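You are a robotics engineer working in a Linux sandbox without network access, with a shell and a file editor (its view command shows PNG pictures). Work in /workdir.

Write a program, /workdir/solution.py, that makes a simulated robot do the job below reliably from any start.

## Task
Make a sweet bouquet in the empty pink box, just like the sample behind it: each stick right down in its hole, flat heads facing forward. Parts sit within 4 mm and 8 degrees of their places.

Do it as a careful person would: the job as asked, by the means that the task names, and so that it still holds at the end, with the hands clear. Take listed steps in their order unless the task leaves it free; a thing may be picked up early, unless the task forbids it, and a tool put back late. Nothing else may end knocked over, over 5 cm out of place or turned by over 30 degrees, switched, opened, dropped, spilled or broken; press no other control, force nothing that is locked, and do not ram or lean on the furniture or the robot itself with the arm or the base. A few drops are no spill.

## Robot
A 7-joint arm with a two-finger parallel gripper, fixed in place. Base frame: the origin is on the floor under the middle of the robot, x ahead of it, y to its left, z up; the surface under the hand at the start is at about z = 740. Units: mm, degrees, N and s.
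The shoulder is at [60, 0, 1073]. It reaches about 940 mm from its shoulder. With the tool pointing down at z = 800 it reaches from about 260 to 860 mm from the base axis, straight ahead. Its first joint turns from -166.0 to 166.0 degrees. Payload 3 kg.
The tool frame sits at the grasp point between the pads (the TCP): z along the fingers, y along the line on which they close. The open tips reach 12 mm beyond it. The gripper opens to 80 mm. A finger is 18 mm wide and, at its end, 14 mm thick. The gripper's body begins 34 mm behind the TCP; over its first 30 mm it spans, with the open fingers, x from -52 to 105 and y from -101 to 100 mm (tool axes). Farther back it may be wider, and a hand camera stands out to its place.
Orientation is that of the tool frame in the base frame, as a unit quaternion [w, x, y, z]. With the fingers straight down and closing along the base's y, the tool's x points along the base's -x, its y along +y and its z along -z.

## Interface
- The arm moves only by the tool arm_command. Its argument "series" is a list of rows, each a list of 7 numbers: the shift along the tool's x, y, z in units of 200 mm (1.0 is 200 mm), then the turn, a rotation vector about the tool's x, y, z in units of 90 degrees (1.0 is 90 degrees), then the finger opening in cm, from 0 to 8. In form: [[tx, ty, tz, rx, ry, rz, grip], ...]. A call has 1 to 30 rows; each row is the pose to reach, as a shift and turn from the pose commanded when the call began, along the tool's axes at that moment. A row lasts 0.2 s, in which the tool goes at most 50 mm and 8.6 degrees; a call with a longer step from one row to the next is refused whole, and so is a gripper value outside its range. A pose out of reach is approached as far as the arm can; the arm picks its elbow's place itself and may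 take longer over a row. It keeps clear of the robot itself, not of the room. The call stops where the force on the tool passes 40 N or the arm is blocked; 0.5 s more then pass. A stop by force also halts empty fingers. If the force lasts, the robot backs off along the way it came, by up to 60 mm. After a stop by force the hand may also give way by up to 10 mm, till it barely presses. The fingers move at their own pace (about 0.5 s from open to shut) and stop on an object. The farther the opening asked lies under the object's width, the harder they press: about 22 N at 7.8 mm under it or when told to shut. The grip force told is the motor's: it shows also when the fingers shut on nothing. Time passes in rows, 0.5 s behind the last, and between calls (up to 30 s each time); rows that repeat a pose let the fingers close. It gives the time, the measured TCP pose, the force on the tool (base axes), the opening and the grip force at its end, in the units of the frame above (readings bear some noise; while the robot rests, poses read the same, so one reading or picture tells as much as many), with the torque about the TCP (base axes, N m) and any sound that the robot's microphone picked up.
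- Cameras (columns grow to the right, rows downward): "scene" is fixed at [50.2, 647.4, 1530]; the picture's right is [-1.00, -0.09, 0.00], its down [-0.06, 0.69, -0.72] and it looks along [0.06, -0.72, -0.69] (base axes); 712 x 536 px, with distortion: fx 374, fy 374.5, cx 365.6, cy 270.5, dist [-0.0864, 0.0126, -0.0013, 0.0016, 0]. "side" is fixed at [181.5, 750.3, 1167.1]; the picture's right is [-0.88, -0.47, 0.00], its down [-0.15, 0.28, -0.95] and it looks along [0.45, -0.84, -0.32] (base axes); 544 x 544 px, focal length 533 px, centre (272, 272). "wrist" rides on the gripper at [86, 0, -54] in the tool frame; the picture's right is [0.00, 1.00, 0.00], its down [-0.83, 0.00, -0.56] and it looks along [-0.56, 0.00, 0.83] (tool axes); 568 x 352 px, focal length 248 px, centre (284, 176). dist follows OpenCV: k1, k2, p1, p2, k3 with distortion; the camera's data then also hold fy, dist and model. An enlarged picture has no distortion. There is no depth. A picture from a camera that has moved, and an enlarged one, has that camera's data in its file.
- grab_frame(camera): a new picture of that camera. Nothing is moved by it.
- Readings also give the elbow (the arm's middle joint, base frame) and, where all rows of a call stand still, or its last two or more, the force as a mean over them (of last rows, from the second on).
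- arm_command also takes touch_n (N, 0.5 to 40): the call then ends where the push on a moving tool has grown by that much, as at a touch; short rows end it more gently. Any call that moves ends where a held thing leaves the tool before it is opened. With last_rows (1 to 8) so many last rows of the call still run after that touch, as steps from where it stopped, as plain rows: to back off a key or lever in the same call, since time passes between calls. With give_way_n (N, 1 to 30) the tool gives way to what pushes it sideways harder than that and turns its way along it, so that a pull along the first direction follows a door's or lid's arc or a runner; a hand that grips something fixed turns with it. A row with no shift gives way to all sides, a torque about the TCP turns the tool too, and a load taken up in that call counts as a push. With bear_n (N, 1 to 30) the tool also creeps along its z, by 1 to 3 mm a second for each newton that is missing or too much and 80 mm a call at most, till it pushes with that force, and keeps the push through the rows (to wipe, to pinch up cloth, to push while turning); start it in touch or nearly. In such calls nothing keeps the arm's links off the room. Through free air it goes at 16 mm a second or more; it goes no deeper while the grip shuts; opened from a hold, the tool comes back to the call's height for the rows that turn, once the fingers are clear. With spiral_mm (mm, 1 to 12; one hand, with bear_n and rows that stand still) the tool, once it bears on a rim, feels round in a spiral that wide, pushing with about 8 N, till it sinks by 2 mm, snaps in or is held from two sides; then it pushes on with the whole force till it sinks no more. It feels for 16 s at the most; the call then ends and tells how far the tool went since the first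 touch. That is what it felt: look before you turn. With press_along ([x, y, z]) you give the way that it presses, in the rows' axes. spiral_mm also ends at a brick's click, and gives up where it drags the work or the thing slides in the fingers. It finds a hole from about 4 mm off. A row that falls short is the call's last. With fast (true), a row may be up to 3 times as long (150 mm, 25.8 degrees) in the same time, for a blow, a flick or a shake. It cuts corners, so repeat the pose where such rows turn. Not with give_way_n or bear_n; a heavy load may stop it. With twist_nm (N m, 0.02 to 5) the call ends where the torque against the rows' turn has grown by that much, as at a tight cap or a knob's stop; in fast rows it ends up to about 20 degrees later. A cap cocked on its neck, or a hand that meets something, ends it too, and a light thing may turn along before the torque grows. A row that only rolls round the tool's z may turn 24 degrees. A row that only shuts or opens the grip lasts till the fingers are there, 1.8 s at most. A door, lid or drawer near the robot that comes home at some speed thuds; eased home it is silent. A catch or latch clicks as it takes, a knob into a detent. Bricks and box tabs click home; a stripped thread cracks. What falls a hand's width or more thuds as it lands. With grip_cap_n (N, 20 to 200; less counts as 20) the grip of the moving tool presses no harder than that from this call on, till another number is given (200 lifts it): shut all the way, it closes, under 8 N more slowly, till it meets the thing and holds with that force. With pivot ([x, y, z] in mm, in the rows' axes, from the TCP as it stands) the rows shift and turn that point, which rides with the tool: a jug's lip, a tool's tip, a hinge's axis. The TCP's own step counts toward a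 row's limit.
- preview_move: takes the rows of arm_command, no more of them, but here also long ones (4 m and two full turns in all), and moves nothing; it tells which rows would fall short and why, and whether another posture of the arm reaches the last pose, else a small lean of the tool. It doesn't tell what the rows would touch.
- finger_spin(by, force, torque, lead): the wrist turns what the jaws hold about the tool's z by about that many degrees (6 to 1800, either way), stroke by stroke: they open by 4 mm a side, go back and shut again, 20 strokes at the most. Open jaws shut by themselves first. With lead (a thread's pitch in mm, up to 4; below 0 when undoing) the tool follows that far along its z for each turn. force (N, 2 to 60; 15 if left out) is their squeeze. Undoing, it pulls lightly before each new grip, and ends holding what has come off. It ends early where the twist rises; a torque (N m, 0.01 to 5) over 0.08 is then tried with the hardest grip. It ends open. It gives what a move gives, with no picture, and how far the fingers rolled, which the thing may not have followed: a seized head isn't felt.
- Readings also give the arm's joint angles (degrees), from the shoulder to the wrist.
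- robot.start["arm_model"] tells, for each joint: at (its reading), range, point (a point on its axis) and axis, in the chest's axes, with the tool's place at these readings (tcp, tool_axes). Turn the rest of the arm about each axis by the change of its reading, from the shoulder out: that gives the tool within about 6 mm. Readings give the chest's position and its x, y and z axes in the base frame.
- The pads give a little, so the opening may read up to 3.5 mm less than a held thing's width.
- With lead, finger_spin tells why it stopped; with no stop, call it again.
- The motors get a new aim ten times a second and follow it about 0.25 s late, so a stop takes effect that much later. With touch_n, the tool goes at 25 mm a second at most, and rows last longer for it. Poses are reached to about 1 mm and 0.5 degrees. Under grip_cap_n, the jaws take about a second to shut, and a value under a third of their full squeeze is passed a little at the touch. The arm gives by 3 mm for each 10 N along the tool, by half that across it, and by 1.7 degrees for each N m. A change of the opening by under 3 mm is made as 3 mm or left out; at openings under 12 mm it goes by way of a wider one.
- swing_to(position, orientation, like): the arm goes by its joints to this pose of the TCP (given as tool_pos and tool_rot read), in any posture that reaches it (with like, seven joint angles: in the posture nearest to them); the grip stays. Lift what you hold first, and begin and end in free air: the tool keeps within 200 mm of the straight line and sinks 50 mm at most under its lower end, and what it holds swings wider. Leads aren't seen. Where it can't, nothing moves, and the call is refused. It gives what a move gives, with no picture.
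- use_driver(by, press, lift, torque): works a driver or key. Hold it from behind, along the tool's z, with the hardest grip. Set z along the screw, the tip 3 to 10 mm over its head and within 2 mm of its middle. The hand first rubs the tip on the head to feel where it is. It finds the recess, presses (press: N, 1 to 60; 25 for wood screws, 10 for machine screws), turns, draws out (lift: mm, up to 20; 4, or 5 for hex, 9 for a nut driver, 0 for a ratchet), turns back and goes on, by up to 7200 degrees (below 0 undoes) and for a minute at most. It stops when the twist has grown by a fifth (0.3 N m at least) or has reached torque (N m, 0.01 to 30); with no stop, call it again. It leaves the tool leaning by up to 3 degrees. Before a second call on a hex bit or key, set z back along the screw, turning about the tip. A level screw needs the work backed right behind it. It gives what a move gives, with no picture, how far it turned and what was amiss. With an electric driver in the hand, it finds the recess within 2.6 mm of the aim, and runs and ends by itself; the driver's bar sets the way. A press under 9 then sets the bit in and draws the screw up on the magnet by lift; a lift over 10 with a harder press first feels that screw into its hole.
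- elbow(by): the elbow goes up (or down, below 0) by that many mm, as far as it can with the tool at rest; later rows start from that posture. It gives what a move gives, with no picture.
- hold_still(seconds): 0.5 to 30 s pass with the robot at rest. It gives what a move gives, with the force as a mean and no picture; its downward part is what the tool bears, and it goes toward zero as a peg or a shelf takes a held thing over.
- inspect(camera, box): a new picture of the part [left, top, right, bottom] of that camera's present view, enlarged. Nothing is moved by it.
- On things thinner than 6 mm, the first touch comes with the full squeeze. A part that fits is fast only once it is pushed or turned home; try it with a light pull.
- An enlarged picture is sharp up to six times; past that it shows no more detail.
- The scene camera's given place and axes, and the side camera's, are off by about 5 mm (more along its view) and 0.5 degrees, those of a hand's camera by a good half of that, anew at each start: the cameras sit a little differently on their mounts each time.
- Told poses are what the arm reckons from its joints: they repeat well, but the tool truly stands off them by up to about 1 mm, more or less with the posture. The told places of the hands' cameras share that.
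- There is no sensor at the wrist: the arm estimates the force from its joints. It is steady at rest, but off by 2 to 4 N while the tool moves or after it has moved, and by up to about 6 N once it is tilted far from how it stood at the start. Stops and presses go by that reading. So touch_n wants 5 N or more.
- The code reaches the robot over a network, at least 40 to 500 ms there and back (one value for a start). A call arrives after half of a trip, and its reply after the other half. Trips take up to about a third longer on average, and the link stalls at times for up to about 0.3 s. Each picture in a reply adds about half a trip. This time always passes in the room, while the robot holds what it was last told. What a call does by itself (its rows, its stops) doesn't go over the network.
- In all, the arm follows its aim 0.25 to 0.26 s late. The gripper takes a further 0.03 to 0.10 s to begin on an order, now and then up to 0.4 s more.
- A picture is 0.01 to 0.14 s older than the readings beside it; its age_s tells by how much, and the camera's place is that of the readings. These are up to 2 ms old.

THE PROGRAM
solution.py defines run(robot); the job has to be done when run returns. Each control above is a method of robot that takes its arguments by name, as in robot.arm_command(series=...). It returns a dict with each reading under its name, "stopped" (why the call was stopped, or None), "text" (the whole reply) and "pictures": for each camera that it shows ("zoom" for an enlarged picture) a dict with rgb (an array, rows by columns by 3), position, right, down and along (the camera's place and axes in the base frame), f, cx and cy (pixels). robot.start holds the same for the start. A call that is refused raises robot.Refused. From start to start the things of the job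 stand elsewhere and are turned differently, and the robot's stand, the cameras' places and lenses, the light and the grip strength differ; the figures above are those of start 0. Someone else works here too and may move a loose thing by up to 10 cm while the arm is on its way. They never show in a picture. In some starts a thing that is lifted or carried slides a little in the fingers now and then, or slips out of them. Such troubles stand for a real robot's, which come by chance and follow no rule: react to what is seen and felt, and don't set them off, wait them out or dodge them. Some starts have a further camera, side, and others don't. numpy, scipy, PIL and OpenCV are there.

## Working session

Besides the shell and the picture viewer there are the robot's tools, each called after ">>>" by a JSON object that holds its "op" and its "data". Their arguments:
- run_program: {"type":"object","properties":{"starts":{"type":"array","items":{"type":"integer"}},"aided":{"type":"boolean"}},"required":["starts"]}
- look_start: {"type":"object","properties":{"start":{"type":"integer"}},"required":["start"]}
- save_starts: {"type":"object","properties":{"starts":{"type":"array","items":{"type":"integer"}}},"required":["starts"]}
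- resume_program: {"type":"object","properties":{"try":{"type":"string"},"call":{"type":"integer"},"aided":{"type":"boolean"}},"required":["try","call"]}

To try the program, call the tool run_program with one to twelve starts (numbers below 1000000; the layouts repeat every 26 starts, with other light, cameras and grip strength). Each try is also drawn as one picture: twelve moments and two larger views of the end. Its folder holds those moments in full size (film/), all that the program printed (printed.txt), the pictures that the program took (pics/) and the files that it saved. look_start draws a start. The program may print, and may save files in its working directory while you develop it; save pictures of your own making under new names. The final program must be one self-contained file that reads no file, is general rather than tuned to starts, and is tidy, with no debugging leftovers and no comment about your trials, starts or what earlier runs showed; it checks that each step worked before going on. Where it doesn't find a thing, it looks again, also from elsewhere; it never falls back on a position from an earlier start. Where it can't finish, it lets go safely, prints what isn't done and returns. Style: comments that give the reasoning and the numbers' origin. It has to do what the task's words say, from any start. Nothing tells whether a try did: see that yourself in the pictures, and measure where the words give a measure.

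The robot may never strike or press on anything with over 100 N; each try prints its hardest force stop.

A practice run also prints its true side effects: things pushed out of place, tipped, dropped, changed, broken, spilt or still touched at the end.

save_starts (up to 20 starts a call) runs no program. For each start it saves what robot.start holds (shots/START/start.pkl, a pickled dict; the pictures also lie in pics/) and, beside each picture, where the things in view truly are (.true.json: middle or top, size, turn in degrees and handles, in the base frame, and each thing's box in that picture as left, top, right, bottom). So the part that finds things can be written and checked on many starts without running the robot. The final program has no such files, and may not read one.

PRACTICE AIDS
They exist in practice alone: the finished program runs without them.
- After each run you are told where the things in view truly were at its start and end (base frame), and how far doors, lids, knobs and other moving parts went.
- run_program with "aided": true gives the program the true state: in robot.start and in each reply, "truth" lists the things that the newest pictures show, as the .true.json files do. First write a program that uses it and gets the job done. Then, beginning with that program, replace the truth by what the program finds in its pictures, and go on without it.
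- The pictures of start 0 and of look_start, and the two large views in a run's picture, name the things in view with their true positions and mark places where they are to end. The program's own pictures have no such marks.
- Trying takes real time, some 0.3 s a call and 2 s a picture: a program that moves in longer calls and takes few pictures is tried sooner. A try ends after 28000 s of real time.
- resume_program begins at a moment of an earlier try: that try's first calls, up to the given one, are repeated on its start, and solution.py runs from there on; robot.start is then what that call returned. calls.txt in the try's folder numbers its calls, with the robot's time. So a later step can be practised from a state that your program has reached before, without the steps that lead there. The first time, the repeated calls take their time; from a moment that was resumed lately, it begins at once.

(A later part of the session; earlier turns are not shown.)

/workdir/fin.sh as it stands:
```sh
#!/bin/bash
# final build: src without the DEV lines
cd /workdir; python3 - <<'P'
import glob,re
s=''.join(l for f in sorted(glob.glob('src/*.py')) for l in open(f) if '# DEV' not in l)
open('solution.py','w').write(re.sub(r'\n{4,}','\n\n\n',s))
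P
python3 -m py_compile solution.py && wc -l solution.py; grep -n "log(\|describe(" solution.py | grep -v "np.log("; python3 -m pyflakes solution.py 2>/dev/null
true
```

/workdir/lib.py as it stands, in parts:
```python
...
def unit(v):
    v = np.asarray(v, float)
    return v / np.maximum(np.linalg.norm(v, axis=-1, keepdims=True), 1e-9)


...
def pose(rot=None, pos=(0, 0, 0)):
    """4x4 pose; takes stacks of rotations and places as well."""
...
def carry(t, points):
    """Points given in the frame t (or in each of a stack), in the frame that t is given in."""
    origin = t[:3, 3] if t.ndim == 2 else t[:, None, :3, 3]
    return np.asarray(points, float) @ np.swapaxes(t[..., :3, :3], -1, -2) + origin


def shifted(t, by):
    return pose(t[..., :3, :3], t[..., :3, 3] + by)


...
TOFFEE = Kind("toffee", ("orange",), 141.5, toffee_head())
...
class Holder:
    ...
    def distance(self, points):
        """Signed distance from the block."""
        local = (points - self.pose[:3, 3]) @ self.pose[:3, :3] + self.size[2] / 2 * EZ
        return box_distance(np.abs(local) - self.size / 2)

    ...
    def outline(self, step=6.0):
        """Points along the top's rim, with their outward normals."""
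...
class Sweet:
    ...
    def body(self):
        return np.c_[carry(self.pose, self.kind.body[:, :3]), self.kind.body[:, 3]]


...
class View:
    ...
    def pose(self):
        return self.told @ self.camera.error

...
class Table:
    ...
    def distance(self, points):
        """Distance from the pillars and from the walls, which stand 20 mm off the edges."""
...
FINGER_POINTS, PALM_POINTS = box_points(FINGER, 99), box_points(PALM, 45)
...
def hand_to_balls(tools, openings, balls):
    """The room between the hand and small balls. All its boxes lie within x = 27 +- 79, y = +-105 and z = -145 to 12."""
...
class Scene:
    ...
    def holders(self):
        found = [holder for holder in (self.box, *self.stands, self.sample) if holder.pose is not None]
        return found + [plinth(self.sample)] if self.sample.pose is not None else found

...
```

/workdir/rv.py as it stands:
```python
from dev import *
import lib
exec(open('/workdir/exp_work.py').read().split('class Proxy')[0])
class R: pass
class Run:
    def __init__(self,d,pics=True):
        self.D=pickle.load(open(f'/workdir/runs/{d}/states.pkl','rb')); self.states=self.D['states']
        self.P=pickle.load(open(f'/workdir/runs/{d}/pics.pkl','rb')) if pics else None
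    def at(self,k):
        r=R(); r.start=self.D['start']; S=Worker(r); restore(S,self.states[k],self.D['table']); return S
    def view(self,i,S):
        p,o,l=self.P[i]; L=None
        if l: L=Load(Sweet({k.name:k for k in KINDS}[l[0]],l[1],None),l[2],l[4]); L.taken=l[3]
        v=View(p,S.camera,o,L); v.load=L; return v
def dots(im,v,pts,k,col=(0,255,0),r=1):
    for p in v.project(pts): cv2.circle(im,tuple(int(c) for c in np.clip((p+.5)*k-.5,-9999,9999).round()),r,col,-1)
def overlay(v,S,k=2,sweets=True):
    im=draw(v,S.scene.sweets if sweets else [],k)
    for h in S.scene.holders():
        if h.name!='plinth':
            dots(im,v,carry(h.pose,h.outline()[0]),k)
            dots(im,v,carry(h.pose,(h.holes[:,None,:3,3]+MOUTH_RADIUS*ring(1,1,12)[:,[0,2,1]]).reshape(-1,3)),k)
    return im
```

```bash
cd /workdir && grep -n "FINGER =\|PALM =" -B3 -A6 src/*.py | cut -c1-220; python3 - <<'P'
from rv import *
r=Run('078_start5089',False); S=r.at(11); C=r.D['calls']
sw=[s for s in S.scene.sweets if not s.holder and s.kind is TOFFEE and s.pose[1,3]>0]
x=C[310][2]; w,a,b,c=x['tool_rot']; T=pose(Rotation.from_quat([a,b,c,w]).as_matrix(),x['tool_pos'])
for d in (-27,0,10,20):
    t=shifted(T,d*unit([21,-118,0])); print(d)
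    for s in S.scene.sweets+S.scene.pattern:
        if s in sw: continue
        m=hand_to_balls(t[None],np.zeros(1),s.body())[0]
        if m<25: print('  ',s,s.holder and s.holder.name,s.hole,m.round(1))
    for h in S.scene.holders():
        rim=carry(h.pose,h.outline(4)[0]); m=hand_to_balls(t[None],np.zeros(1),np.c_[rim,np.zeros(len(rim))])[0]
        m2=h.distance(carry(t,PALM_POINTS)).min()
        if min(m,m2)<25: print('  ',h.name,h.pose[:3,3].round(),h.size,m.round(1),m2.round(1))
    print('   table',S.scene.table.distance(carry(t,PALM_POINTS)).min())
for i in range(318,327): print(i,C[i][0],C[i][2].get('tool_pos'),C[i][2].get('tool_rot'))
P
```

```text
src/c_things.py-168-
src/c_things.py-169-# The hand as boxes in the tool frame (lower and upper corner): the told sizes, and the rest
src/c_things.py-170-# as pictures of the hand show it. A finger's y counts from its pad.
src/c_things.py:171:FINGER = np.array([((-9, 0, -8), (9, 14, 12)),
src/c_things.py-172-                   ((-10.5, 4, -18), (10.5, 21, -8)),
src/c_things.py-173-                   ((-10.5, 8, -34), (10.5, 27, -18))], float)
src/c_things.py:174:PALM = np.array([((-22, -103, -120), (22, 105, -34)),       # body and its cable
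src/c_things.py-175-                 ((-52, -25, -84), (-22, 25, -40)),         # block on the body's back
src/c_things.py-176-                 ((68, -14, -78), (106, 14, -35)),          # camera
src/c_things.py-177-                 ((22, -7, -96), (72, 7, -56)),             # its bracket
src/c_things.py-178-                 ((-33, -50, -100), (33, 50, -65)),         # flange
src/c_things.py-179-                 ((10, -80, -145), (80, -10, -100))], float)    # knob on the last link
src/c_things.py-180-
-27
   orange toffee stand 2 3.0
   blue swirl None None 11.1
   stand [604. 218. 775.] [190. 160.  36.] 22.6 25.7
   sample [872. 153. 818.] [210. 132.  45.] 1.1 4.1
   table 214.18121650460887
0
   orange toffee stand 2 22.6
   blue swirl None None 11.1
   pink bow sample 0 18.6
   stand [604. 218. 775.] [190. 160.  36.] 22.6 25.7
   sample [872. 153. 818.] [210. 132.  45.] 5.2 8.2
   table 190.6443608212875
10
   blue swirl None None 11.1
   pink bow sample 0 17.5
   stand [604. 218. 775.] [190. 160.  36.] 22.6 25.7
   sample [872. 153. 818.] [210. 132.  45.] 6.8 9.7
   table 181.98562070709218
20
   blue swirl None None 11.1
   pink bow sample 0 19.1
   stand [604. 218. 775.] [190. 160.  36.] 22.6 25.7
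   sample [872. 153. 818.] [210. 132.  45.] 8.2 11.2
   table 173.34859726200213
318 grab_frame None None
319 arm_command [735.3, 165.9, 825.5] [0.001, -0.173, 0.985, 0.001]
320 arm_command [735.3, 164.8, 766.5] [0.0, -0.173, 0.985, 0.001]
321 arm_command [735.6, 165.0, 766.4] [0.0, -0.173, 0.985, 0.001]
322 arm_command [733.0, 146.2, 766.4] [0.003, -0.173, 0.985, 0.002]
323 arm_command [731.7, 145.8, 822.3] [0.001, -0.173, 0.985, 0.001]
324 arm_command [735.9, 169.0, 908.9] [-0.089, 0.127, 0.979, -0.13]
325 inspect None None
326 arm_command [756.7, 67.4, 905.9] [-0.144, -0.145, 0.966, 0.161]
```

```bash
cd /workdir && ./fin.sh; cp solution.py v/final_079.py; rm -rf v/src_ctx16; cp -r src v/src_ctx16; md5sum solution.py; tail -30 solution.py
```

```text
2846 solution.py
493:# Colours are told by two log ratios, a = log(red / green) and b = log(green / blue), taken
3dc2e609c8aee754afce7a7dbac1ae05  solution.py
            if move:
                self.put(move.spot)
        if arm.holds():         # no good place was found: straight down, till it rests on something
            arm.touch(shifted(arm.aim, (self.scene.table.z - arm.aim[2, 3]) * EZ), TOUCH)
            self.release(arm.measured() @ arm.load.grip)
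        self.rise()


def run(robot):
    worker = Worker(robot)
    try:
        worker.work()
    except (Unfinished, Surprise, robot.Refused) as reason:
        print(f"Stopped: {reason}.")
    scene = worker.scene
    for _ in range(3 if scene.table and scene.table.found else 0):
        try:
            worker.leave()
            break
        except (Surprise, robot.Refused) as reason:
            print(f"While leaving: {reason}.")
    if scene.free_holes(scene.sample):
        print(f"Not done: the sample's holes {scene.free_holes(scene.sample)} could not be read.")
    for hole in scene.unfilled():
        print(f"Not done: the {scene.wanted(hole)} for hole {hole} is not in its place.")
    amiss = [sweet for sweet in scene.sweets if sweet.fault > 1.25 and scene.placed(sweet)]
    for sweet in amiss:
        print(f"Not sure: the {sweet} in hole {sweet.hole} may stand too high or turned.")
    if scene.pattern and not scene.unfilled() and not amiss:
        print(f"The bouquet is made: {len(scene.pattern)} sweets stand as in the sample.")
```

>>> {"op": "run_program", "data": {"starts": [226,227,228,229,230,231]}}

```text
start 226: the program ran to its end; ended at 978 s after 460 calls; force stops 0; side effects: none; picture: runs/079_start226/film.png
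truly, at the start (base frame, mm): bouquet box middle [626.0, -42.0, 762.0], turned 141.0 degrees; ball lollipop middle [532.0, 304.0, 785.0], turned -80.0 degrees; ball lollipop middle [557.0, 158.0, 785.0], turned -80.0 degrees; swirl lollipop middle [592.0, 314.0, 806.0], turned -80.0 degrees; bow pick middle [606.0, 242.0, 774.0], turned -80.0 degrees; swirl lollipop middle [620.0, 169.0, 806.0], turned -80.0 degrees; toffee pick middle [653.0, 324.0, 831.0], turned -80.0 degrees; star pick middle [665.0, 251.0, 828.0], turned -80.0 degrees; toffee pick middle [678.0, 179.0, 831.0], turned -80.0 degrees; ball lollipop middle [554.0, -205.0, 785.0], turned -91.0 degrees; ball lollipop middle [374.0, -312.0, 758.0], turned 17.0 degrees; ball lollipop middle [507.0, -388.0, 753.0], turned -169.0 degrees; swirl lollipop middle [617.0, -206.0, 806.0], turned -91.0 degrees; swirl lollipop middle [615.0, -354.0, 806.0], turned -91.0 degrees; star pick middle [677.0, -208.0, 828.0], turned -91.0 degrees; toffee pick middle [681.0, -403.0, 783.0], turned -148.0 degrees
truly, at the end (base frame, mm): bouquet box middle [626.0, -42.0, 762.0], turned 141.0 degrees; ball lollipop middle [668.0, -55.0, 793.0], turned -10.0 degrees; ball lollipop middle [698.0, -79.0, 792.0], turned 55.0 degrees; swirl lollipop middle [635.0, -70.0, 815.0], turned -38.0 degrees; bow pick middle [656.0, -4.0, 783.0], turned -39.0 degrees; swirl lollipop middle [563.0, -12.0, 813.0], turned -39.0 degrees; toffee pick middle [635.0, -109.0, 839.0], turned -39.0 degrees; star pick middle [525.0, -21.0, 833.0], turned 141.0 degrees; toffee pick middle [594.0, -77.0, 840.0], turned -38.0 degrees; ball lollipop middle [637.0, -30.0, 794.0], turned 52.0 degrees; ball lollipop middle [575.0, 19.0, 792.0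], turned -3.0 degrees; ball lollipop middle [605.0, -5.0, 793.0], turned -111.0 degrees; swirl lollipop middle [670.0, -97.0, 813.0], turned -38.0 degrees; swirl lollipop middle [598.0, -39.0, 815.0], turned -39.0 degrees; star pick middle [669.0, -137.0, 833.0], turned -38.0 degrees; toffee pick middle [559.0, -48.0, 839.0], turned 142.0 degrees
The bouquet is made: 15 sweets stand as in the sample.

start 227: the program ran to its end; ended at 1714 s after 632 calls; force stops 0; side effects: none; picture: runs/079_start227/film.png
truly, at the start (base frame, mm): bouquet box middle [650.0, -73.0, 762.0], turned 86.0 degrees; ball lollipop middle [538.0, 289.0, 785.0], turned -87.0 degrees; ball lollipop middle [546.0, 140.0, 785.0], turned -87.0 degrees; swirl lollipop middle [600.0, 291.0, 806.0], turned -87.0 degrees; bow pick middle [604.0, 217.0, 774.0], turned -87.0 degrees; swirl lollipop middle [657.0, 111.0, 782.0], turned 155.0 degrees; toffee pick middle [661.0, 293.0, 831.0], turned -87.0 degrees; star pick middle [664.0, 219.0, 828.0], turned -87.0 degrees; toffee pick middle [726.0, 162.0, 747.0], turned -3.0 degrees; ball lollipop middle [542.0, -258.0, 785.0], turned -90.0 degrees; ball lollipop middle [488.0, -307.0, 753.0], turned 148.0 degrees; ball lollipop middle [431.0, -406.0, 753.0], turned -121.0 degrees; swirl lollipop middle [604.0, -258.0, 806.0], turned -90.0 degrees; swirl lollipop middle [763.0, -334.0, 746.0], turned -22.0 degrees; star pick middle [665.0, -259.0, 828.0], turned -90.0 degrees; toffee pick middle [711.0, -440.0, 747.0], turned 129.0 degrees
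truly, at the end (base frame, mm): bouquet box middle [650.0, -73.0, 762.0], turned 86.0 degrees; ball lollipop middle [662.0, -115.0, 793.0], turned -6.0 degrees; ball lollipop middle [672.0, 4.0, 792.0], turned 90.0 degrees; swirl lollipop middle [634.0, -97.0, 815.0], turned 85.0 degrees; bow pick middle [697.0, -76.0, 783.0], turned -94.0 degrees; swirl lollipop middle [639.0, -4.0, 813.0], turned 86.0 degrees; toffee pick middle [600.0, -119.0, 839.0], turned 86.0 degrees; star pick middle [610.0, 22.0, 833.0], turned 86.0 degrees; toffee pick middle [603.0, -66.0, 840.0], turned -94.0 degrees; ball lollipop middle [667.0, -74.0, 794.0], turned -91.0 degrees; ball lollipop middle [661.0, -153.0, 792.0], turned 67.0 degrees; ball lollipop middle [669.0, -35.0, 793.0], turned -170.0 degrees; swirl lollipop middle [629.0, -140.0, 813.0], turned -94.0 degrees; swirl lollipop middle [637.0, -48.0, 815.0], turned -94.0 degrees; star pick middle [596.0, -162.0, 833.0], turned -95.0 degrees; toffee pick middle [607.0, -21.0, 839.0], turned 86.0 degrees
The bouquet is made: 15 sweets stand as in the sample.

start 228: the program ran to its end; ended at 1187 s after 522 calls; force stops 0; side effects: none; picture: runs/079_start228/film.png
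truly, at the start (base frame, mm): bouquet box middle [500.0, 413.0, 762.0], turned 119.0 degrees; ball lollipop middle [253.0, 640.0, 785.0], turned -38.0 degrees; ball lollipop middle [370.0, 549.0, 785.0], turned -38.0 degrees; swirl lollipop middle [292.0, 688.0, 806.0], turned -38.0 degrees; bow pick middle [350.0, 643.0, 774.0], turned -38.0 degrees; swirl lollipop middle [409.0, 598.0, 806.0], turned -38.0 degrees; toffee pick middle [330.0, 736.0, 831.0], turned -38.0 degrees; star pick middle [389.0, 690.0, 828.0], turned -38.0 degrees; toffee pick middle [506.0, 698.0, 747.0], turned 63.0 degrees; ball lollipop middle [635.0, 278.0, 785.0], turned -47.0 degrees; ball lollipop middle [795.0, 91.0, 753.0], turned -120.0 degrees; ball lollipop middle [736.0, 170.0, 785.0], turned -47.0 degrees; swirl lollipop middle [681.0, 321.0, 806.0], turned -47.0 degrees; swirl lollipop middle [782.0, 214.0, 806.0], turned -47.0 degrees; star pick middle [725.0, 361.0, 828.0], turned -47.0 degrees; toffee pick middle [825.0, 254.0, 831.0], turned -47.0 degrees
truly, at the end (base frame, mm): bouquet box middle [500.0, 413.0, 762.0], turned 119.0 degrees; ball lollipop middle [494.0, 457.0, 793.0], turned 95.0 degrees; ball lollipop middle [552.0, 352.0, 792.0], turned 101.0 degrees; swirl lollipop middle [474.0, 427.0, 815.0], turned 120.0 degrees; bow pick middle [541.0, 437.0, 783.0], turned -61.0 degrees; swirl lollipop middle [519.0, 346.0, 813.0], turned -61.0 degrees; toffee pick middle [483.0, 348.0, 839.0], turned -61.0 degrees; star pick middle [414.0, 471.0, 833.0], turned 119.0 degrees; toffee pick middle [435.0, 433.0, 839.0], turned -61.0 degrees; ball lollipop middle [514.0, 423.0, 794.0], turned 116.0 degrees; ball lollipop middle [475.0, 490.0, 792.0],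 turned 154.0 degrees; ball lollipop middle [534.0, 386.0, 793.0], turned 65.0 degrees; swirl lollipop middle [453.0, 465.0, 813.0], turned -61.0 degrees; swirl lollipop middle [498.0, 384.0, 815.0], turned 119.0 degrees; star pick middle [505.0, 310.0, 833.0], turned 119.0 degrees; toffee pick middle [458.0, 394.0, 840.0], turned 120.0 degrees
The bouquet is made: 15 sweets stand as in the sample.

start 229: the program ran to its end; ended at 2109 s after 772 calls; force stops 1, the hardest at 40 N; side effects: none; picture: runs/079_start229/film.png
truly, at the start (base frame, mm): bouquet box middle [444.0, 527.0, 762.0], turned -111.0 degrees; ball lollipop middle [113.0, 738.0, 785.0], turned -44.0 degrees; ball lollipop middle [219.0, 634.0, 785.0], turned -44.0 degrees; swirl lollipop middle [156.0, 780.0, 806.0], turned -44.0 degrees; bow pick middle [209.0, 730.0, 774.0], turned -44.0 degrees; swirl lollipop middle [262.0, 679.0, 806.0], turned -44.0 degrees; toffee pick middle [199.0, 824.0, 831.0], turned -44.0 degrees; star pick middle [252.0, 772.0, 828.0], turned -44.0 degrees; toffee pick middle [334.0, 717.0, 747.0], turned 156.0 degrees; ball lollipop middle [495.0, 342.0, 785.0], turned -45.0 degrees; ball lollipop middle [530.0, 247.0, 753.0], turned 32.0 degrees; ball lollipop middle [647.0, 167.0, 753.0], turned -101.0 degrees; swirl lollipop middle [507.0, 433.0, 746.0], turned -46.0 degrees; swirl lollipop middle [685.0, 279.0, 782.0], turned -3.0 degrees; star pick middle [583.0, 428.0, 828.0], turned -45.0 degrees; toffee pick middle [702.0, 520.0, 747.0], turned 51.0 degrees
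truly, at the end (base frame, mm): bouquet box middle [444.0, 527.0, 762.0], turned -111.0 degrees; ball lollipop middle [443.0, 570.0, 793.0], turned -17.0 degrees; ball lollipop middle [457.0, 606.0, 792.0], turned -100.0 degrees; swirl lollipop middle [467.0, 544.0, 815.0], turned -111.0 degrees; bow pick middle [399.0, 543.0, 783.0], turned -110.0 degrees; swirl lollipop middle [483.0, 585.0, 813.0], turned -111.0 degrees; toffee pick middle [505.0, 556.0, 839.0], turned -111.0 degrees; star pick middle [456.0, 424.0, 833.0], turned 69.0 degrees; toffee pick middle [471.0, 465.0, 839.0], turned 69.0 degrees; ball lollipop middle [429.0, 531.0, 794.0], turned 74.0 degrees; ball lollipop middle [401.0, 459.0, 792.0], turned 23.0 degrees; ball lollipop middle [415.0, 495.0, 793.0], turned -61.0 degrees; swirl lollipop middle [435.0, 458.0, 813.0], turned -111.0 degrees; swirl lollipop middle [450.0, 499.0, 815.0], turned 69.0 degrees; star pick middle [520.0, 597.0, 833.0], turned 69.0 degrees; toffee pick middle [487.0, 507.0, 840.0], turned 69.0 degrees
The bouquet is made: 15 sweets stand as in the sample.

start 230: the program ran to its end; ended at 1290 s after 582 calls; force stops 0; side effects: none; picture: runs/079_start230/film.png
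truly, at the start (base frame, mm): bouquet box middle [589.0, -137.0, 762.0], turned 165.0 degrees; ball lollipop middle [570.0, 238.0, 785.0], turned -98.0 degrees; ball lollipop middle [551.0, 91.0, 785.0], turned -98.0 degrees; swirl lollipop middle [631.0, 229.0, 806.0], turned -98.0 degrees; bow pick middle [622.0, 156.0, 774.0], turned -98.0 degrees; swirl lollipop middle [612.0, 83.0, 806.0], turned -98.0 degrees; toffee pick middle [692.0, 220.0, 831.0], turned -98.0 degrees; star pick middle [682.0, 147.0, 828.0], turned -98.0 degrees; toffee pick middle [671.0, 75.0, 831.0], turned -98.0 degrees; ball lollipop middle [544.0, -308.0, 785.0], turned -90.0 degrees; ball lollipop middle [499.0, -378.0, 753.0], turned 178.0 degrees; ball lollipop middle [495.0, -452.0, 753.0], turned 11.0 degrees; swirl lollipop middle [604.0, -308.0, 806.0], turned -90.0 degrees; swirl lollipop middle [604.0, -456.0, 806.0], turned -90.0 degrees; star pick middle [666.0, -309.0, 828.0], turned -90.0 degrees; toffee pick middle [696.0, -513.0, 747.0], turned 87.0 degrees
truly, at the end (base frame, mm): bouquet box middle [589.0, -137.0, 762.0], turned 165.0 degrees; ball lollipop middle [554.0, -111.0, 793.0], turned 48.0 degrees; ball lollipop middle [669.0, -141.0, 792.0], turned 152.0 degrees; swirl lollipop middle [561.0, -145.0, 815.0], turned 165.0 degrees; bow pick middle [601.0, -90.0, 783.0], turned -14.0 degrees; swirl lollipop middle [650.0, -170.0, 813.0], turned -15.0 degrees; toffee pick middle [573.0, -182.0, 840.0], turned 165.0 degrees; star pick middle [487.0, -159.0, 833.0], turned 165.0 degrees; toffee pick middle [624.0, -195.0, 839.0], turned 165.0 degrees; ball lollipop middle [594.0, -120.0, 794.0], turned -167.0 degrees; ball lollipop middle [517.0, -101.0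, 792.0], turned -122.0 degrees; ball lollipop middle [632.0, -132.0, 793.0], turned -90.0 degrees; swirl lollipop middle [519.0, -135.0, 813.0], turned -15.0 degrees; swirl lollipop middle [608.0, -158.0, 815.0], turned 165.0 degrees; star pick middle [666.0, -206.0, 833.0], turned 165.0 degrees; toffee pick middle [529.0, -170.0, 839.0], turned -15.0 degrees
The bouquet is made: 15 sweets stand as in the sample.

start 231: the program ran to its end; ended at 1677 s after 642 calls; force stops 0; side effects: none; picture: runs/079_start231/film.png
truly, at the start (base frame, mm): bouquet box middle [529.0, 431.0, 762.0], turned -36.0 degrees; ball lollipop middle [275.0, 639.0, 785.0], turned -44.0 degrees; ball lollipop middle [381.0, 536.0, 785.0], turned -44.0 degrees; swirl lollipop middle [317.0, 682.0, 806.0], turned -44.0 degrees; bow pick middle [371.0, 631.0, 774.0], turned -44.0 degrees; swirl lollipop middle [424.0, 581.0, 806.0], turned -44.0 degrees; toffee pick middle [360.0, 725.0, 831.0], turned -44.0 degrees; star pick middle [414.0, 674.0, 828.0], turned -44.0 degrees; toffee pick middle [465.0, 623.0, 831.0], turned -44.0 degrees; ball lollipop middle [629.0, 267.0, 785.0], turned -43.0 degrees; ball lollipop middle [683.0, 216.0, 785.0], turned -43.0 degrees; ball lollipop middle [750.0, 91.0, 753.0], turned 85.0 degrees; swirl lollipop middle [628.0, 361.0, 746.0], turned -45.0 degrees; swirl lollipop middle [806.0, 206.0, 800.0], turned -51.0 degrees; star pick middle [714.0, 356.0, 828.0], turned -43.0 degrees; toffee pick middle [789.0, 434.0, 747.0], turned -109.0 degrees
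truly, at the end (base frame, mm): bouquet box middle [529.0, 431.0, 762.0], turned -36.0 degrees; ball lollipop middle [487.0, 441.0, 793.0], turned 165.0 degrees; ball lollipop middle [584.0, 372.0, 792.0], turned 171.0 degrees; swirl lollipop middle [558.0, 430.0, 815.0], turned -36.0 degrees; bow pick middle [502.0, 392.0, 783.0], turned 144.0 degrees; swirl lollipop middle [483.0, 484.0, 813.0], turned -36.0 degrees; toffee pick middle [517.0, 498.0, 839.0], turned 144.0 degrees; star pick middle [482.0, 523.0, 833.0], turned 144.0 degrees; toffee pick middle [560.0, 468.0, 840.0], turned 144.0 degrees; ball lollipop middle [520.0, 416.0, 794.0], turned 142.0 degrees; ball lollipop middle [456.0, 464.0, 792.0], turned -124.0 degrees; ball lollipop middle [552.0, 394.0, 793.0], turned 6.0 degrees; swirl lollipop middle [594.0, 404.0, 813.0], turned 144.0 degrees; swirl lollipop middle [519.0, 459.0, 815.0], turned 144.0 degrees; star pick middle [632.0, 415.0, 833.0], turned 144.0 degrees; toffee pick middle [596.0, 441.0, 839.0], turned -36.0 degrees
The bouquet is made: 15 sweets stand as in the sample.
```

```bash
cd /workdir && cat >> v/ends.txt <<'E'
226|626 -42 141|b 668 -55 793|b 698 -79 792|s 635 -70 815 -38|w 656 -4 783 -39|s 563 -12 813 -39|t 635 -109 839 -39|r 525 -21 833 141|t 594 -77 840 -38|b 637 -30 794|b 575 19 792|b 605 -5 793|s 670 -97 813 -38|s 598 -39 815 -39|r 669 -137 833 -38|t 559 -48 839 142
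227|650 -73 86|b 662 -115 793|b 672 4 792|s 634 -97 815 85|w 697 -76 783 -94|s 639 -4 813 86|t 600 -119 839 86|r 610 22 833 86|t 603 -66 840 -94|b 667 -74 794|b 661 -153 792|b 669 -35 793|s 629 -140 813 -94|s 637 -48 815 -94|r 596 -162 833 -95|t 607 -21 839 86
228|500 413 119|b 494 457 793|b 552 352 792|s 474 427 815 120|w 541 437 783 -61|s 519 346 813 -61|t 483 348 839 -61|r 414 471 833 119|t 435 433 839 -61|b 514 423 794|b 475 490 792|b 534 386 793|s 453 465 813 -61|s 498 384 815 119|r 505 310 833 119|t 458 394 840 120
229|444 527 -111|b 443 570 793|b 457 606 792|s 467 544 815 -111|w 399 543 783 -110|s 483 585 813 -111|t 505 556 839 -111|r 456 424 833 69|t 471 465 839 69|b 429 531 794|b 401 459 792|b 415 495 793|s 435 458 813 -111|s 450 499 815 69|r 520 597 833 69|t 487 507 840 69
230|589 -137 165|b 554 -111 793|b 669 -141 792|s 561 -145 815 165|w 601 -90 783 -14|s 650 -170 813 -15|t 573 -182 840 165|r 487 -159 833 165|t 624 -195 839 165|b 594 -120 794|b 517 -101 792|b 632 -132 793|s 519 -135 813 -15|s 608 -158 815 165|r 666 -206 833 165|t 529 -170 839 -15
231|529 431 -36|b 487 441 793|b 584 372 792|s 558 430 815 -36|w 502 392 783 144|s 483 484 813 -36|t 517 498 839 144|r 482 523 833 144|t 560 468 840 144|b 520 416 794|b 456 464 792|b 552 394 793|s 594 404 813 144|s 519 459 815 144|r 632 415 833 144|t 596 441 839 -36
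E
python3 chk.py 226 227 228 229 230 231; ls runs/079_start229/film
```

```text
226 15 parts; worst 3.1 (hole 6) refined 3.6 (hole 12) h12 [3.6 0.5 0. ], next 2.7; z -1.8..0.5; turn 1 OK
227 15 parts; worst 3.7 (hole 12) refined 4.0 (hole 12) h12 [4.  0.7 0. ], next 3.0; z -1.8..0.5; turn 1 CHECK
228 15 parts; worst 3.9 (hole 12) refined 3.7 (hole 12) h12 [ 3.6 -0.9  0. ], next 2.6; z -1.8..0.5; turn 1 OK
229 15 parts; worst 3.3 (hole 12) refined 3.6 (hole 12) h12 [3.6 0.4 0. ], next 2.3; z -1.8..0.5; turn 1 OK
230 15 parts; worst 3.9 (hole 12) refined 3.6 (hole 12) h12 [3.6 0.7 0. ], next 2.9; z -1.8..0.5; turn 1 OK
231 15 parts; worst 3.5 (hole 12) refined 3.6 (hole 12) h12 [3.4 1.  0. ], next 2.7; z -1.8..0.5; turn 0 OK
00_0s.png
01_44s.png
02_104s.png
03_195s.png
04_331s.png
05_477s.png
06_737s.png
07_1028s.png
08_1284s.png
09_1501s.png
10_1851s.png
11_2109s.png
```

>>> {"op": "run_program", "data": {"starts": [232,233,234,235,236,237]}}

```text
start 232: the program ran to its end; ended at 1761 s after 661 calls; force stops 0; side effects: none; picture: runs/080_start232/film.png
truly, at the start (base frame, mm): bouquet box middle [482.0, 453.0, 762.0], turned -166.0 degrees; ball lollipop middle [193.0, 638.0, 785.0], turned -48.0 degrees; ball lollipop middle [293.0, 529.0, 785.0], turned -48.0 degrees; swirl lollipop middle [238.0, 678.0, 806.0], turned -47.0 degrees; bow pick middle [253.0, 775.0, 748.0], turned 55.0 degrees; swirl lollipop middle [339.0, 571.0, 806.0], turned -48.0 degrees; toffee pick middle [297.0, 806.0, 745.0], turned 88.0 degrees; star pick middle [334.0, 665.0, 828.0], turned -47.0 degrees; toffee pick middle [382.0, 611.0, 831.0], turned -48.0 degrees; ball lollipop middle [550.0, 265.0, 785.0], turned -41.0 degrees; ball lollipop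 middle [612.0, 147.0, 753.0], turned -81.0 degrees; ball lollipop middle [732.0, 126.0, 753.0], turned -91.0 degrees; swirl lollipop middle [590.0, 311.0, 806.0], turned -41.0 degrees; swirl lollipop middle [749.0, 456.0, 746.0], turned -137.0 degrees; star pick middle [632.0, 357.0, 828.0], turned -41.0 degrees; toffee pick middle [752.0, 197.0, 763.0], turned -68.0 degrees
truly, at the end (base frame, mm): bouquet box middle [482.0, 454.0, 762.0], turned -166.0 degrees; ball lollipop middle [518.0, 479.0, 793.0], turned -70.0 degrees; ball lollipop middle [555.0, 487.0, 792.0], turned -125.0 degrees; swirl lollipop middle [509.0, 445.0, 815.0], turned -166.0 degrees; bow pick middle [471.0, 500.0, 783.0], turned 14.0 degrees; swirl lollipop middle [552.0, 455.0, 813.0], turned -167.0 degrees; toffee pick middle [490.0, 407.0, 840.0], turned -166.0 degrees; star pick middle [403.0, 387.0, 833.0], turned -166.0 degrees; toffee pick middle [541.0, 419.0, 839.0], turned -166.0 degrees; ball lollipop middle [478.0, 468.0, 794.0], turned 12.0 degrees; ball lollipop middle [402.0, 450.0, 792.0], turned 111.0 degrees; ball lollipop middle [439.0, 460.0, 793.0], turned -124.0 degrees; swirl lollipop middle [420.0, 422.0, 813.0], turned 14.0 degrees; swirl lollipop middle [462.0, 433.0, 815.0], turned -166.0 degrees; star pick middle [583.0, 430.0, 833.0], turned 14.0 degrees; toffee pick middle [446.0, 397.0, 839.0], turned 14.0 degrees
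The bouquet is made: 15 sweets stand as in the sample.

start 233: the program ran to its end; ended at 1250 s after 562 calls; force stops 0; side effects: none; picture: runs/080_start233/film.png
truly, at the start (base frame, mm): bouquet box middle [481.0, 434.0, 762.0], turned 163.0 degrees; ball lollipop middle [197.0, 646.0, 785.0], turned -41.0 degrees; ball lollipop middle [310.0, 550.0, 785.0], turned -41.0 degrees; swirl lollipop middle [238.0, 692.0, 806.0], turned -41.0 degrees; bow pick middle [294.0, 645.0, 774.0], turned -41.0 degrees; swirl lollipop middle [351.0, 597.0, 806.0], turned -41.0 degrees; toffee pick middle [279.0, 738.0, 831.0], turned -41.0 degrees; star pick middle [335.0, 689.0, 828.0], turned -41.0 degrees; toffee pick middle [390.0, 642.0, 831.0], turned -41.0 degrees; ball lollipop middle [566.0, 272.0, 785.0], turned -45.0 degrees; ball lollipop middle [712.0, 125.0, 753.0], turned -69.0 degrees; ball lollipop middle [554.0, 140.0, 753.0], turned -76.0 degrees; swirl lollipop middle [611.0, 317.0, 806.0], turned -45.0 degrees; swirl lollipop middle [715.0, 212.0, 806.0], turned -45.0 degrees; star pick middle [654.0, 358.0, 828.0], turned -45.0 degrees; toffee pick middle [822.0, 400.0, 747.0], turned -135.0 degrees
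truly, at the end (base frame, mm): bouquet box middle [481.0, 434.0, 762.0], turned 163.0 degrees; ball lollipop middle [447.0, 462.0, 793.0], turned -105.0 degrees; ball lollipop middle [410.0, 472.0, 792.0], turned 22.0 degrees; swirl lollipop middle [454.0, 426.0, 815.0], turned 163.0 degrees; bow pick middle [495.0, 481.0, 783.0], turned -17.0 degrees; swirl lollipop middle [542.0, 399.0, 813.0], turned 163.0 degrees; toffee pick middle [421.0, 403.0, 839.0], turned -17.0 degrees; star pick middle [556.0, 362.0, 833.0], turned 163.0 degrees; toffee pick middle [514.0, 374.0, 839.0], turned 163.0 degrees; ball lollipop middle [485.0, 451.0, 794.0], turned -109.0 degrees; ball lollipop middle [562.0, 427.0, 792.0], turned 2.0 degrees; ball lollipop middle [524.0, 437.0, 793.0], turned -171.0 degrees; swirl lollipop middle [411.0, 438.0, 813.0], turned 163.0 degrees; swirl lollipop middle [500.0, 413.0, 815.0], turned 163.0 degrees; star pick middle [379.0, 415.0, 833.0], turned 163.0 degrees; toffee pick middle [465.0, 389.0, 840.0], turned -17.0 degrees
The bouquet is made: 15 sweets stand as in the sample.

start 234: the program ran to its end; ended at 1381 s after 523 calls; force stops 0; side effects: none; picture: runs/080_start234/film.png
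truly, at the start (base frame, mm): bouquet box middle [535.0, -48.0, 762.0], turned -53.0 degrees; ball lollipop middle [520.0, 284.0, 785.0], turned -87.0 degrees; ball lollipop middle [528.0, 136.0, 785.0], turned -87.0 degrees; swirl lollipop middle [581.0, 286.0, 806.0], turned -87.0 degrees; bow pick middle [586.0, 213.0, 774.0], turned -87.0 degrees; swirl lollipop middle [590.0, 139.0, 806.0], turned -87.0 degrees; toffee pick middle [642.0, 289.0, 831.0], turned -87.0 degrees; star pick middle [646.0, 215.0, 828.0], turned -87.0 degrees; toffee pick middle [649.0, 143.0, 831.0], turned -87.0 degrees; ball lollipop middle [530.0, -269.0, 785.0], turned -95.0 degrees; ball lollipop middle [523.0, -343.0, 785.0], turned -95.0 degrees; ball lollipop middle [517.0, -416.0, 785.0], turned -95.0 degrees; swirl lollipop middle [643.0, -189.0, 746.0], turned 62.0 degrees; swirl lollipop middle [694.0, -169.0, 746.0], turned -169.0 degrees; star pick middle [652.0, -281.0, 828.0], turned -95.0 degrees; toffee pick middle [639.0, -427.0, 831.0], turned -95.0 degrees
truly, at the end (base frame, mm): bouquet box middle [535.0, -48.0, 762.0], turned -53.0 degrees; ball lollipop middle [547.0, -89.0, 793.0], turned 154.0 degrees; ball lollipop middle [571.0, -120.0, 792.0], turned 152.0 degrees; swirl lollipop middle [563.0, -57.0, 815.0], turned -53.0 degrees; bow pick middle [497.0, -78.0, 783.0], turned 127.0 degrees; swirl lollipop middle [507.0, 16.0, 813.0], turned 127.0 degrees; toffee pick middle [602.0, -58.0, 839.0], turned 127.0 degrees; star pick middle [516.0, 54.0, 833.0], turned 127.0 degrees; toffee pick middle [575.0, -21.0, 840.0], turned 127.0 degrees; ball lollipop middle [523.0, -58.0, 794.0], turned -49.0 degrees; ball lollipop middle [474.0, 5.0, 792.0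], turned -47.0 degrees; ball lollipop middle [498.0, -25.0, 793.0], turned -50.0 degrees; swirl lollipop middle [590.0, -91.0, 813.0], turned -53.0 degrees; swirl lollipop middle [533.0, -19.0, 815.0], turned -52.0 degrees; star pick middle [629.0, -92.0, 833.0], turned -52.0 degrees; toffee pick middle [543.0, 20.0, 839.0], turned -53.0 degrees
The bouquet is made: 15 sweets stand as in the sample.

start 235: the program ran to its end; ended at 1308 s after 604 calls; force stops 0; side effects: none; picture: runs/080_start235/film.png
truly, at the start (base frame, mm): bouquet box middle [563.0, 59.0, 762.0], turned -139.0 degrees; ball lollipop middle [521.0, 411.0, 785.0], turned -87.0 degrees; ball lollipop middle [529.0, 262.0, 785.0], turned -87.0 degrees; swirl lollipop middle [582.0, 413.0, 806.0], turned -87.0 degrees; bow pick middle [587.0, 340.0, 774.0], turned -87.0 degrees; swirl lollipop middle [589.0, 189.0, 746.0], turned -74.0 degrees; toffee pick middle [644.0, 415.0, 831.0], turned -87.0 degrees; star pick middle [647.0, 341.0, 828.0], turned -87.0 degrees; toffee pick middle [655.0, 267.0, 831.0], turned -87.0 degrees; ball lollipop middle [542.0, -108.0, 785.0], turned -90.0 degrees; ball lollipop middle [500.0, -184.0, 753.0], turned 2.0 degrees; ball lollipop middle [402.0, -288.0, 753.0], turned -16.0 degrees; swirl lollipop middle [606.0, -108.0, 806.0], turned -90.0 degrees; swirl lollipop middle [606.0, -256.0, 806.0], turned -90.0 degrees; star pick middle [665.0, -110.0, 828.0], turned -90.0 degrees; toffee pick middle [665.0, -256.0, 831.0], turned -90.0 degrees
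truly, at the end (base frame, mm): bouquet box middle [563.0, 59.0, 762.0], turned -139.0 degrees; ball lollipop middle [523.0, 44.0, 793.0], turned 70.0 degrees; ball lollipop middle [611.0, 123.0, 792.0], turned -118.0 degrees; swirl lollipop middle [554.0, 32.0, 815.0], turned -138.0 degrees; bow pick middle [531.0, 94.0, 783.0], turned 42.0 degrees; swirl lollipop middle [626.0, 90.0, 813.0], turned 43.0 degrees; toffee pick middle [592.0, 21.0, 840.0], turned -139.0 degrees; star pick middle [524.0, -37.0, 833.0], turned -138.0 degrees; toffee pick middle [557.0, -8.0, 839.0], turned 41.0 degrees; ball lollipop middle [552.0, 71.0, 794.0], turned 38.0 degrees; ball lollipop middle [494.0, 18.0, 792.0], turned 178.0 degrees; ball lollipop middle [583.0, 97.0, 793.0], turned -91.0 degrees; swirl lollipop middle [524.0, 0.0, 813.0], turned 44.0 degrees; swirl lollipop middle [591.0, 63.0, 815.0], turned 41.0 degrees; star pick middle [663.0, 85.0, 833.0], turned -138.0 degrees; toffee pick middle [631.0, 56.0, 839.0], turned -138.0 degrees
The bouquet is made: 15 sweets stand as in the sample.

start 236: the program ran to its end; ended at 1166 s after 543 calls; force stops 0; side effects: none; picture: runs/080_start236/film.png
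truly, at the start (base frame, mm): bouquet box middle [646.0, 58.0, 762.0], turned 79.0 degrees; ball lollipop middle [523.0, 403.0, 785.0], turned -84.0 degrees; ball lollipop middle [541.0, 256.0, 785.0], turned -84.0 degrees; swirl lollipop middle [667.0, 488.0, 746.0], turned 72.0 degrees; bow pick middle [594.0, 337.0, 774.0], turned -83.0 degrees; swirl lollipop middle [602.0, 263.0, 806.0], turned -84.0 degrees; toffee pick middle [552.0, 322.0, 810.0], turned 117.0 degrees; star pick middle [654.0, 342.0, 828.0], turned -84.0 degrees; toffee pick middle [690.0, 245.0, 747.0], turned 121.0 degrees; ball lollipop middle [542.0, -108.0, 785.0], turned -90.0 degrees; ball lollipop middle [542.0, -182.0, 785.0], turned -90.0 degrees; ball lollipop middle [417.0, -237.0, 749.0], turned -10.0 degrees; swirl lollipop middle [606.0, -108.0, 806.0], turned -90.0 degrees; swirl lollipop middle [606.0, -256.0, 806.0], turned -90.0 degrees; star pick middle [665.0, -109.0, 828.0], turned -90.0 degrees; toffee pick middle [709.0, -354.0, 747.0], turned 127.0 degrees
truly, at the end (base frame, mm): bouquet box middle [646.0, 58.0, 762.0], turned 79.0 degrees; ball lollipop middle [655.0, 16.0, 793.0], turned 78.0 degrees; ball lollipop middle [647.0, -22.0, 792.0], turned -169.0 degrees; swirl lollipop middle [635.0, 85.0, 815.0], turned 79.0 degrees; bow pick middle [693.0, 50.0, 783.0], turned -101.0 degrees; swirl lollipop middle [619.0, -6.0, 813.0], turned -100.0 degrees; toffee pick middle [609.0, 115.0, 839.0], turned 79.0 degrees; star pick middle [584.0, -24.0, 833.0], turned -100.0 degrees; toffee pick middle [601.0, 70.0, 840.0], turned -100.0 degrees; ball lollipop middle [663.0, 56.0, 794.0], turned -96.0 degrees; ball lollipop middle [677.0, 133.0, 792.0],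 turned -91.0 degrees; ball lollipop middle [670.0, 95.0, 793.0], turned 93.0 degrees; swirl lollipop middle [643.0, 128.0, 813.0], turned -100.0 degrees; swirl lollipop middle [625.0, 37.0, 815.0], turned -101.0 degrees; star pick middle [618.0, 157.0, 833.0], turned -101.0 degrees; toffee pick middle [592.0, 19.0, 839.0], turned 80.0 degrees
The bouquet is made: 15 sweets stand as in the sample.

start 237: the program ran to its end; ended at 1351 s after 583 calls; force stops 0; side effects: none; picture: runs/080_start237/film.png
truly, at the start (base frame, mm): bouquet box middle [478.0, 373.0, 762.0], turned -135.0 degrees; ball lollipop middle [202.0, 672.0, 785.0], turned -52.0 degrees; ball lollipop middle [291.0, 554.0, 785.0], turned -52.0 degrees; swirl lollipop middle [250.0, 708.0, 806.0], turned -52.0 degrees; bow pick middle [296.0, 650.0, 774.0], turned -52.0 degrees; swirl lollipop middle [342.0, 592.0, 806.0], turned -52.0 degrees; toffee pick middle [299.0, 745.0, 831.0], turned -52.0 degrees; star pick middle [345.0, 686.0, 828.0], turned -52.0 degrees; toffee pick middle [388.0, 628.0, 831.0], turned -52.0 degrees; ball lollipop middle [552.0, 268.0, 785.0], turned -42.0 degrees; ball lollipop middle [608.0, 219.0, 785.0], turned -42.0 degrees; ball lollipop middle [535.0, 90.0, 753.0], turned 32.0 degrees; swirl lollipop middle [786.0, 389.0, 746.0], turned -176.0 degrees; swirl lollipop middle [776.0, 224.0, 782.0], turned -130.0 degrees; star pick middle [635.0, 359.0, 828.0], turned -42.0 degrees; toffee pick middle [813.0, 274.0, 747.0], turned -4.0 degrees
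truly, at the end (base frame, mm): bouquet box middle [479.0, 374.0, 762.0], turned -135.0 degrees; ball lollipop middle [495.0, 414.0, 793.0], turned -9.0 degrees; ball lollipop middle [412.0, 329.0, 792.0], turned 70.0 degrees; swirl lollipop middle [507.0, 380.0, 815.0], turned 45.0 degrees; bow pick middle [444.0, 407.0, 783.0], turned -135.0 degrees; swirl lollipop middle [538.0, 410.0, 813.0], turned -135.0 degrees; toffee pick middle [510.0, 338.0, 840.0], turned 46.0 degrees; star pick middle [447.0, 275.0, 833.0], turned -135.0 degrees; toffee pick middle [546.0, 375.0, 839.0], turned 45.0 degrees; ball lollipop middle [467.0, 383.0, 794.0], turned -42.0 degrees; ball lollipop middle [523.0, 441.0, 792.0], turned -45.0 degrees; ball lollipop middle [439.0, 356.0, 793.0], turned -90.0 degrees; swirl lollipop middle [442.0, 314.0, 813.0], turned -134.0 degrees; swirl lollipop middle [472.0, 346.0, 815.0], turned -134.0 degrees; star pick middle [577.0, 406.0, 833.0], turned -134.0 degrees; toffee pick middle [478.0, 306.0, 839.0], turned -134.0 degrees
The bouquet is made: 15 sweets stand as in the sample.
```

```bash
cd /workdir && cat >> v/ends.txt <<'E'
232|482 454 -166|b 518 479 793|b 555 487 792|s 509 445 815 -166|w 471 500 783 14|s 552 455 813 -167|t 490 407 840 -166|r 403 387 833 -166|t 541 419 839 -166|b 478 468 794|b 402 450 792|b 439 460 793|s 420 422 813 14|s 462 433 815 -166|r 583 430 833 14|t 446 397 839 14
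233|481 434 163|b 447 462 793|b 410 472 792|s 454 426 815 163|w 495 481 783 -17|s 542 399 813 163|t 421 403 839 -17|r 556 362 833 163|t 514 374 839 163|b 485 451 794|b 562 427 792|b 524 437 793|s 411 438 813 163|s 500 413 815 163|r 379 415 833 163|t 465 389 840 -17
234|535 -48 -53|b 547 -89 793|b 571 -120 792|s 563 -57 815 -53|w 497 -78 783 127|s 507 16 813 127|t 602 -58 839 127|r 516 54 833 127|t 575 -21 840 127|b 523 -58 794|b 474 5 792|b 498 -25 793|s 590 -91 813 -53|s 533 -19 815 -52|r 629 -92 833 -52|t 543 20 839 -53
235|563 59 -139|b 523 44 793|b 611 123 792|s 554 32 815 -138|w 531 94 783 42|s 626 90 813 43|t 592 21 840 -139|r 524 -37 833 -138|t 557 -8 839 41|b 552 71 794|b 494 18 792|b 583 97 793|s 524 0 813 44|s 591 63 815 41|r 663 85 833 -138|t 631 56 839 -138
236|646 58 79|b 655 16 793|b 647 -22 792|s 635 85 815 79|w 693 50 783 -101|s 619 -6 813 -100|t 609 115 839 79|r 584 -24 833 -100|t 601 70 840 -100|b 663 56 794|b 677 133 792|b 670 95 793|s 643 128 813 -100|s 625 37 815 -101|r 618 157 833 -101|t 592 19 839 80
237|479 374 -135|b 495 414 793|b 412 329 792|s 507 380 815 45|w 444 407 783 -135|s 538 410 813 -135|t 510 338 840 46|r 447 275 833 -135|t 546 375 839 45|b 467 383 794|b 523 441 792|b 439 356 793|s 442 314 813 -134|s 472 346 815 -134|r 577 406 833 -134|t 478 306 839 -134
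E
python3 chk.py 232 233 234 235 236 237; python3 -c "
from PIL import Image; print(Image.open('runs/080_start237/film.png').size)"; ls runs/080_start237/pics | grep png | tail -5
```

```text
232 15 parts; worst 3.6 (hole 12) refined 3.4 (hole 12) h12 [3.4 0.4 0. ], next 2.8; z -1.8..0.5; turn 1 OK
233 15 parts; worst 2.9 (hole 11) refined 2.6 (hole 12) h12 [2.5 0.8 0. ], next 2.6; z -1.8..0.5; turn 0 OK
234 15 parts; worst 3.2 (hole 11) refined 3.2 (hole 12) h12 [3.1 0.6 0. ], next 2.6; z -1.8..0.5; turn 1 OK
235 15 parts; worst 3.8 (hole 9) refined 3.2 (hole 12) h12 [3.2 0.4 0. ], next 3.2; z -1.8..0.5; turn 3 OK
236 15 parts; worst 3.2 (hole 12) refined 3.2 (hole 12) h12 [ 3.2 -0.1  0. ], next 3.0; z -1.8..0.5; turn 1 OK
237 15 parts; worst 3.6 (hole 12) refined 3.2 (hole 12) h12 [3.2 0.5 0. ], next 2.5; z -1.8..0.5; turn 1 OK
(1280, 1000)
621_wrist.png
628_wrist.png
630_zoom.png
632_zoom.png
635_zoom.png
```

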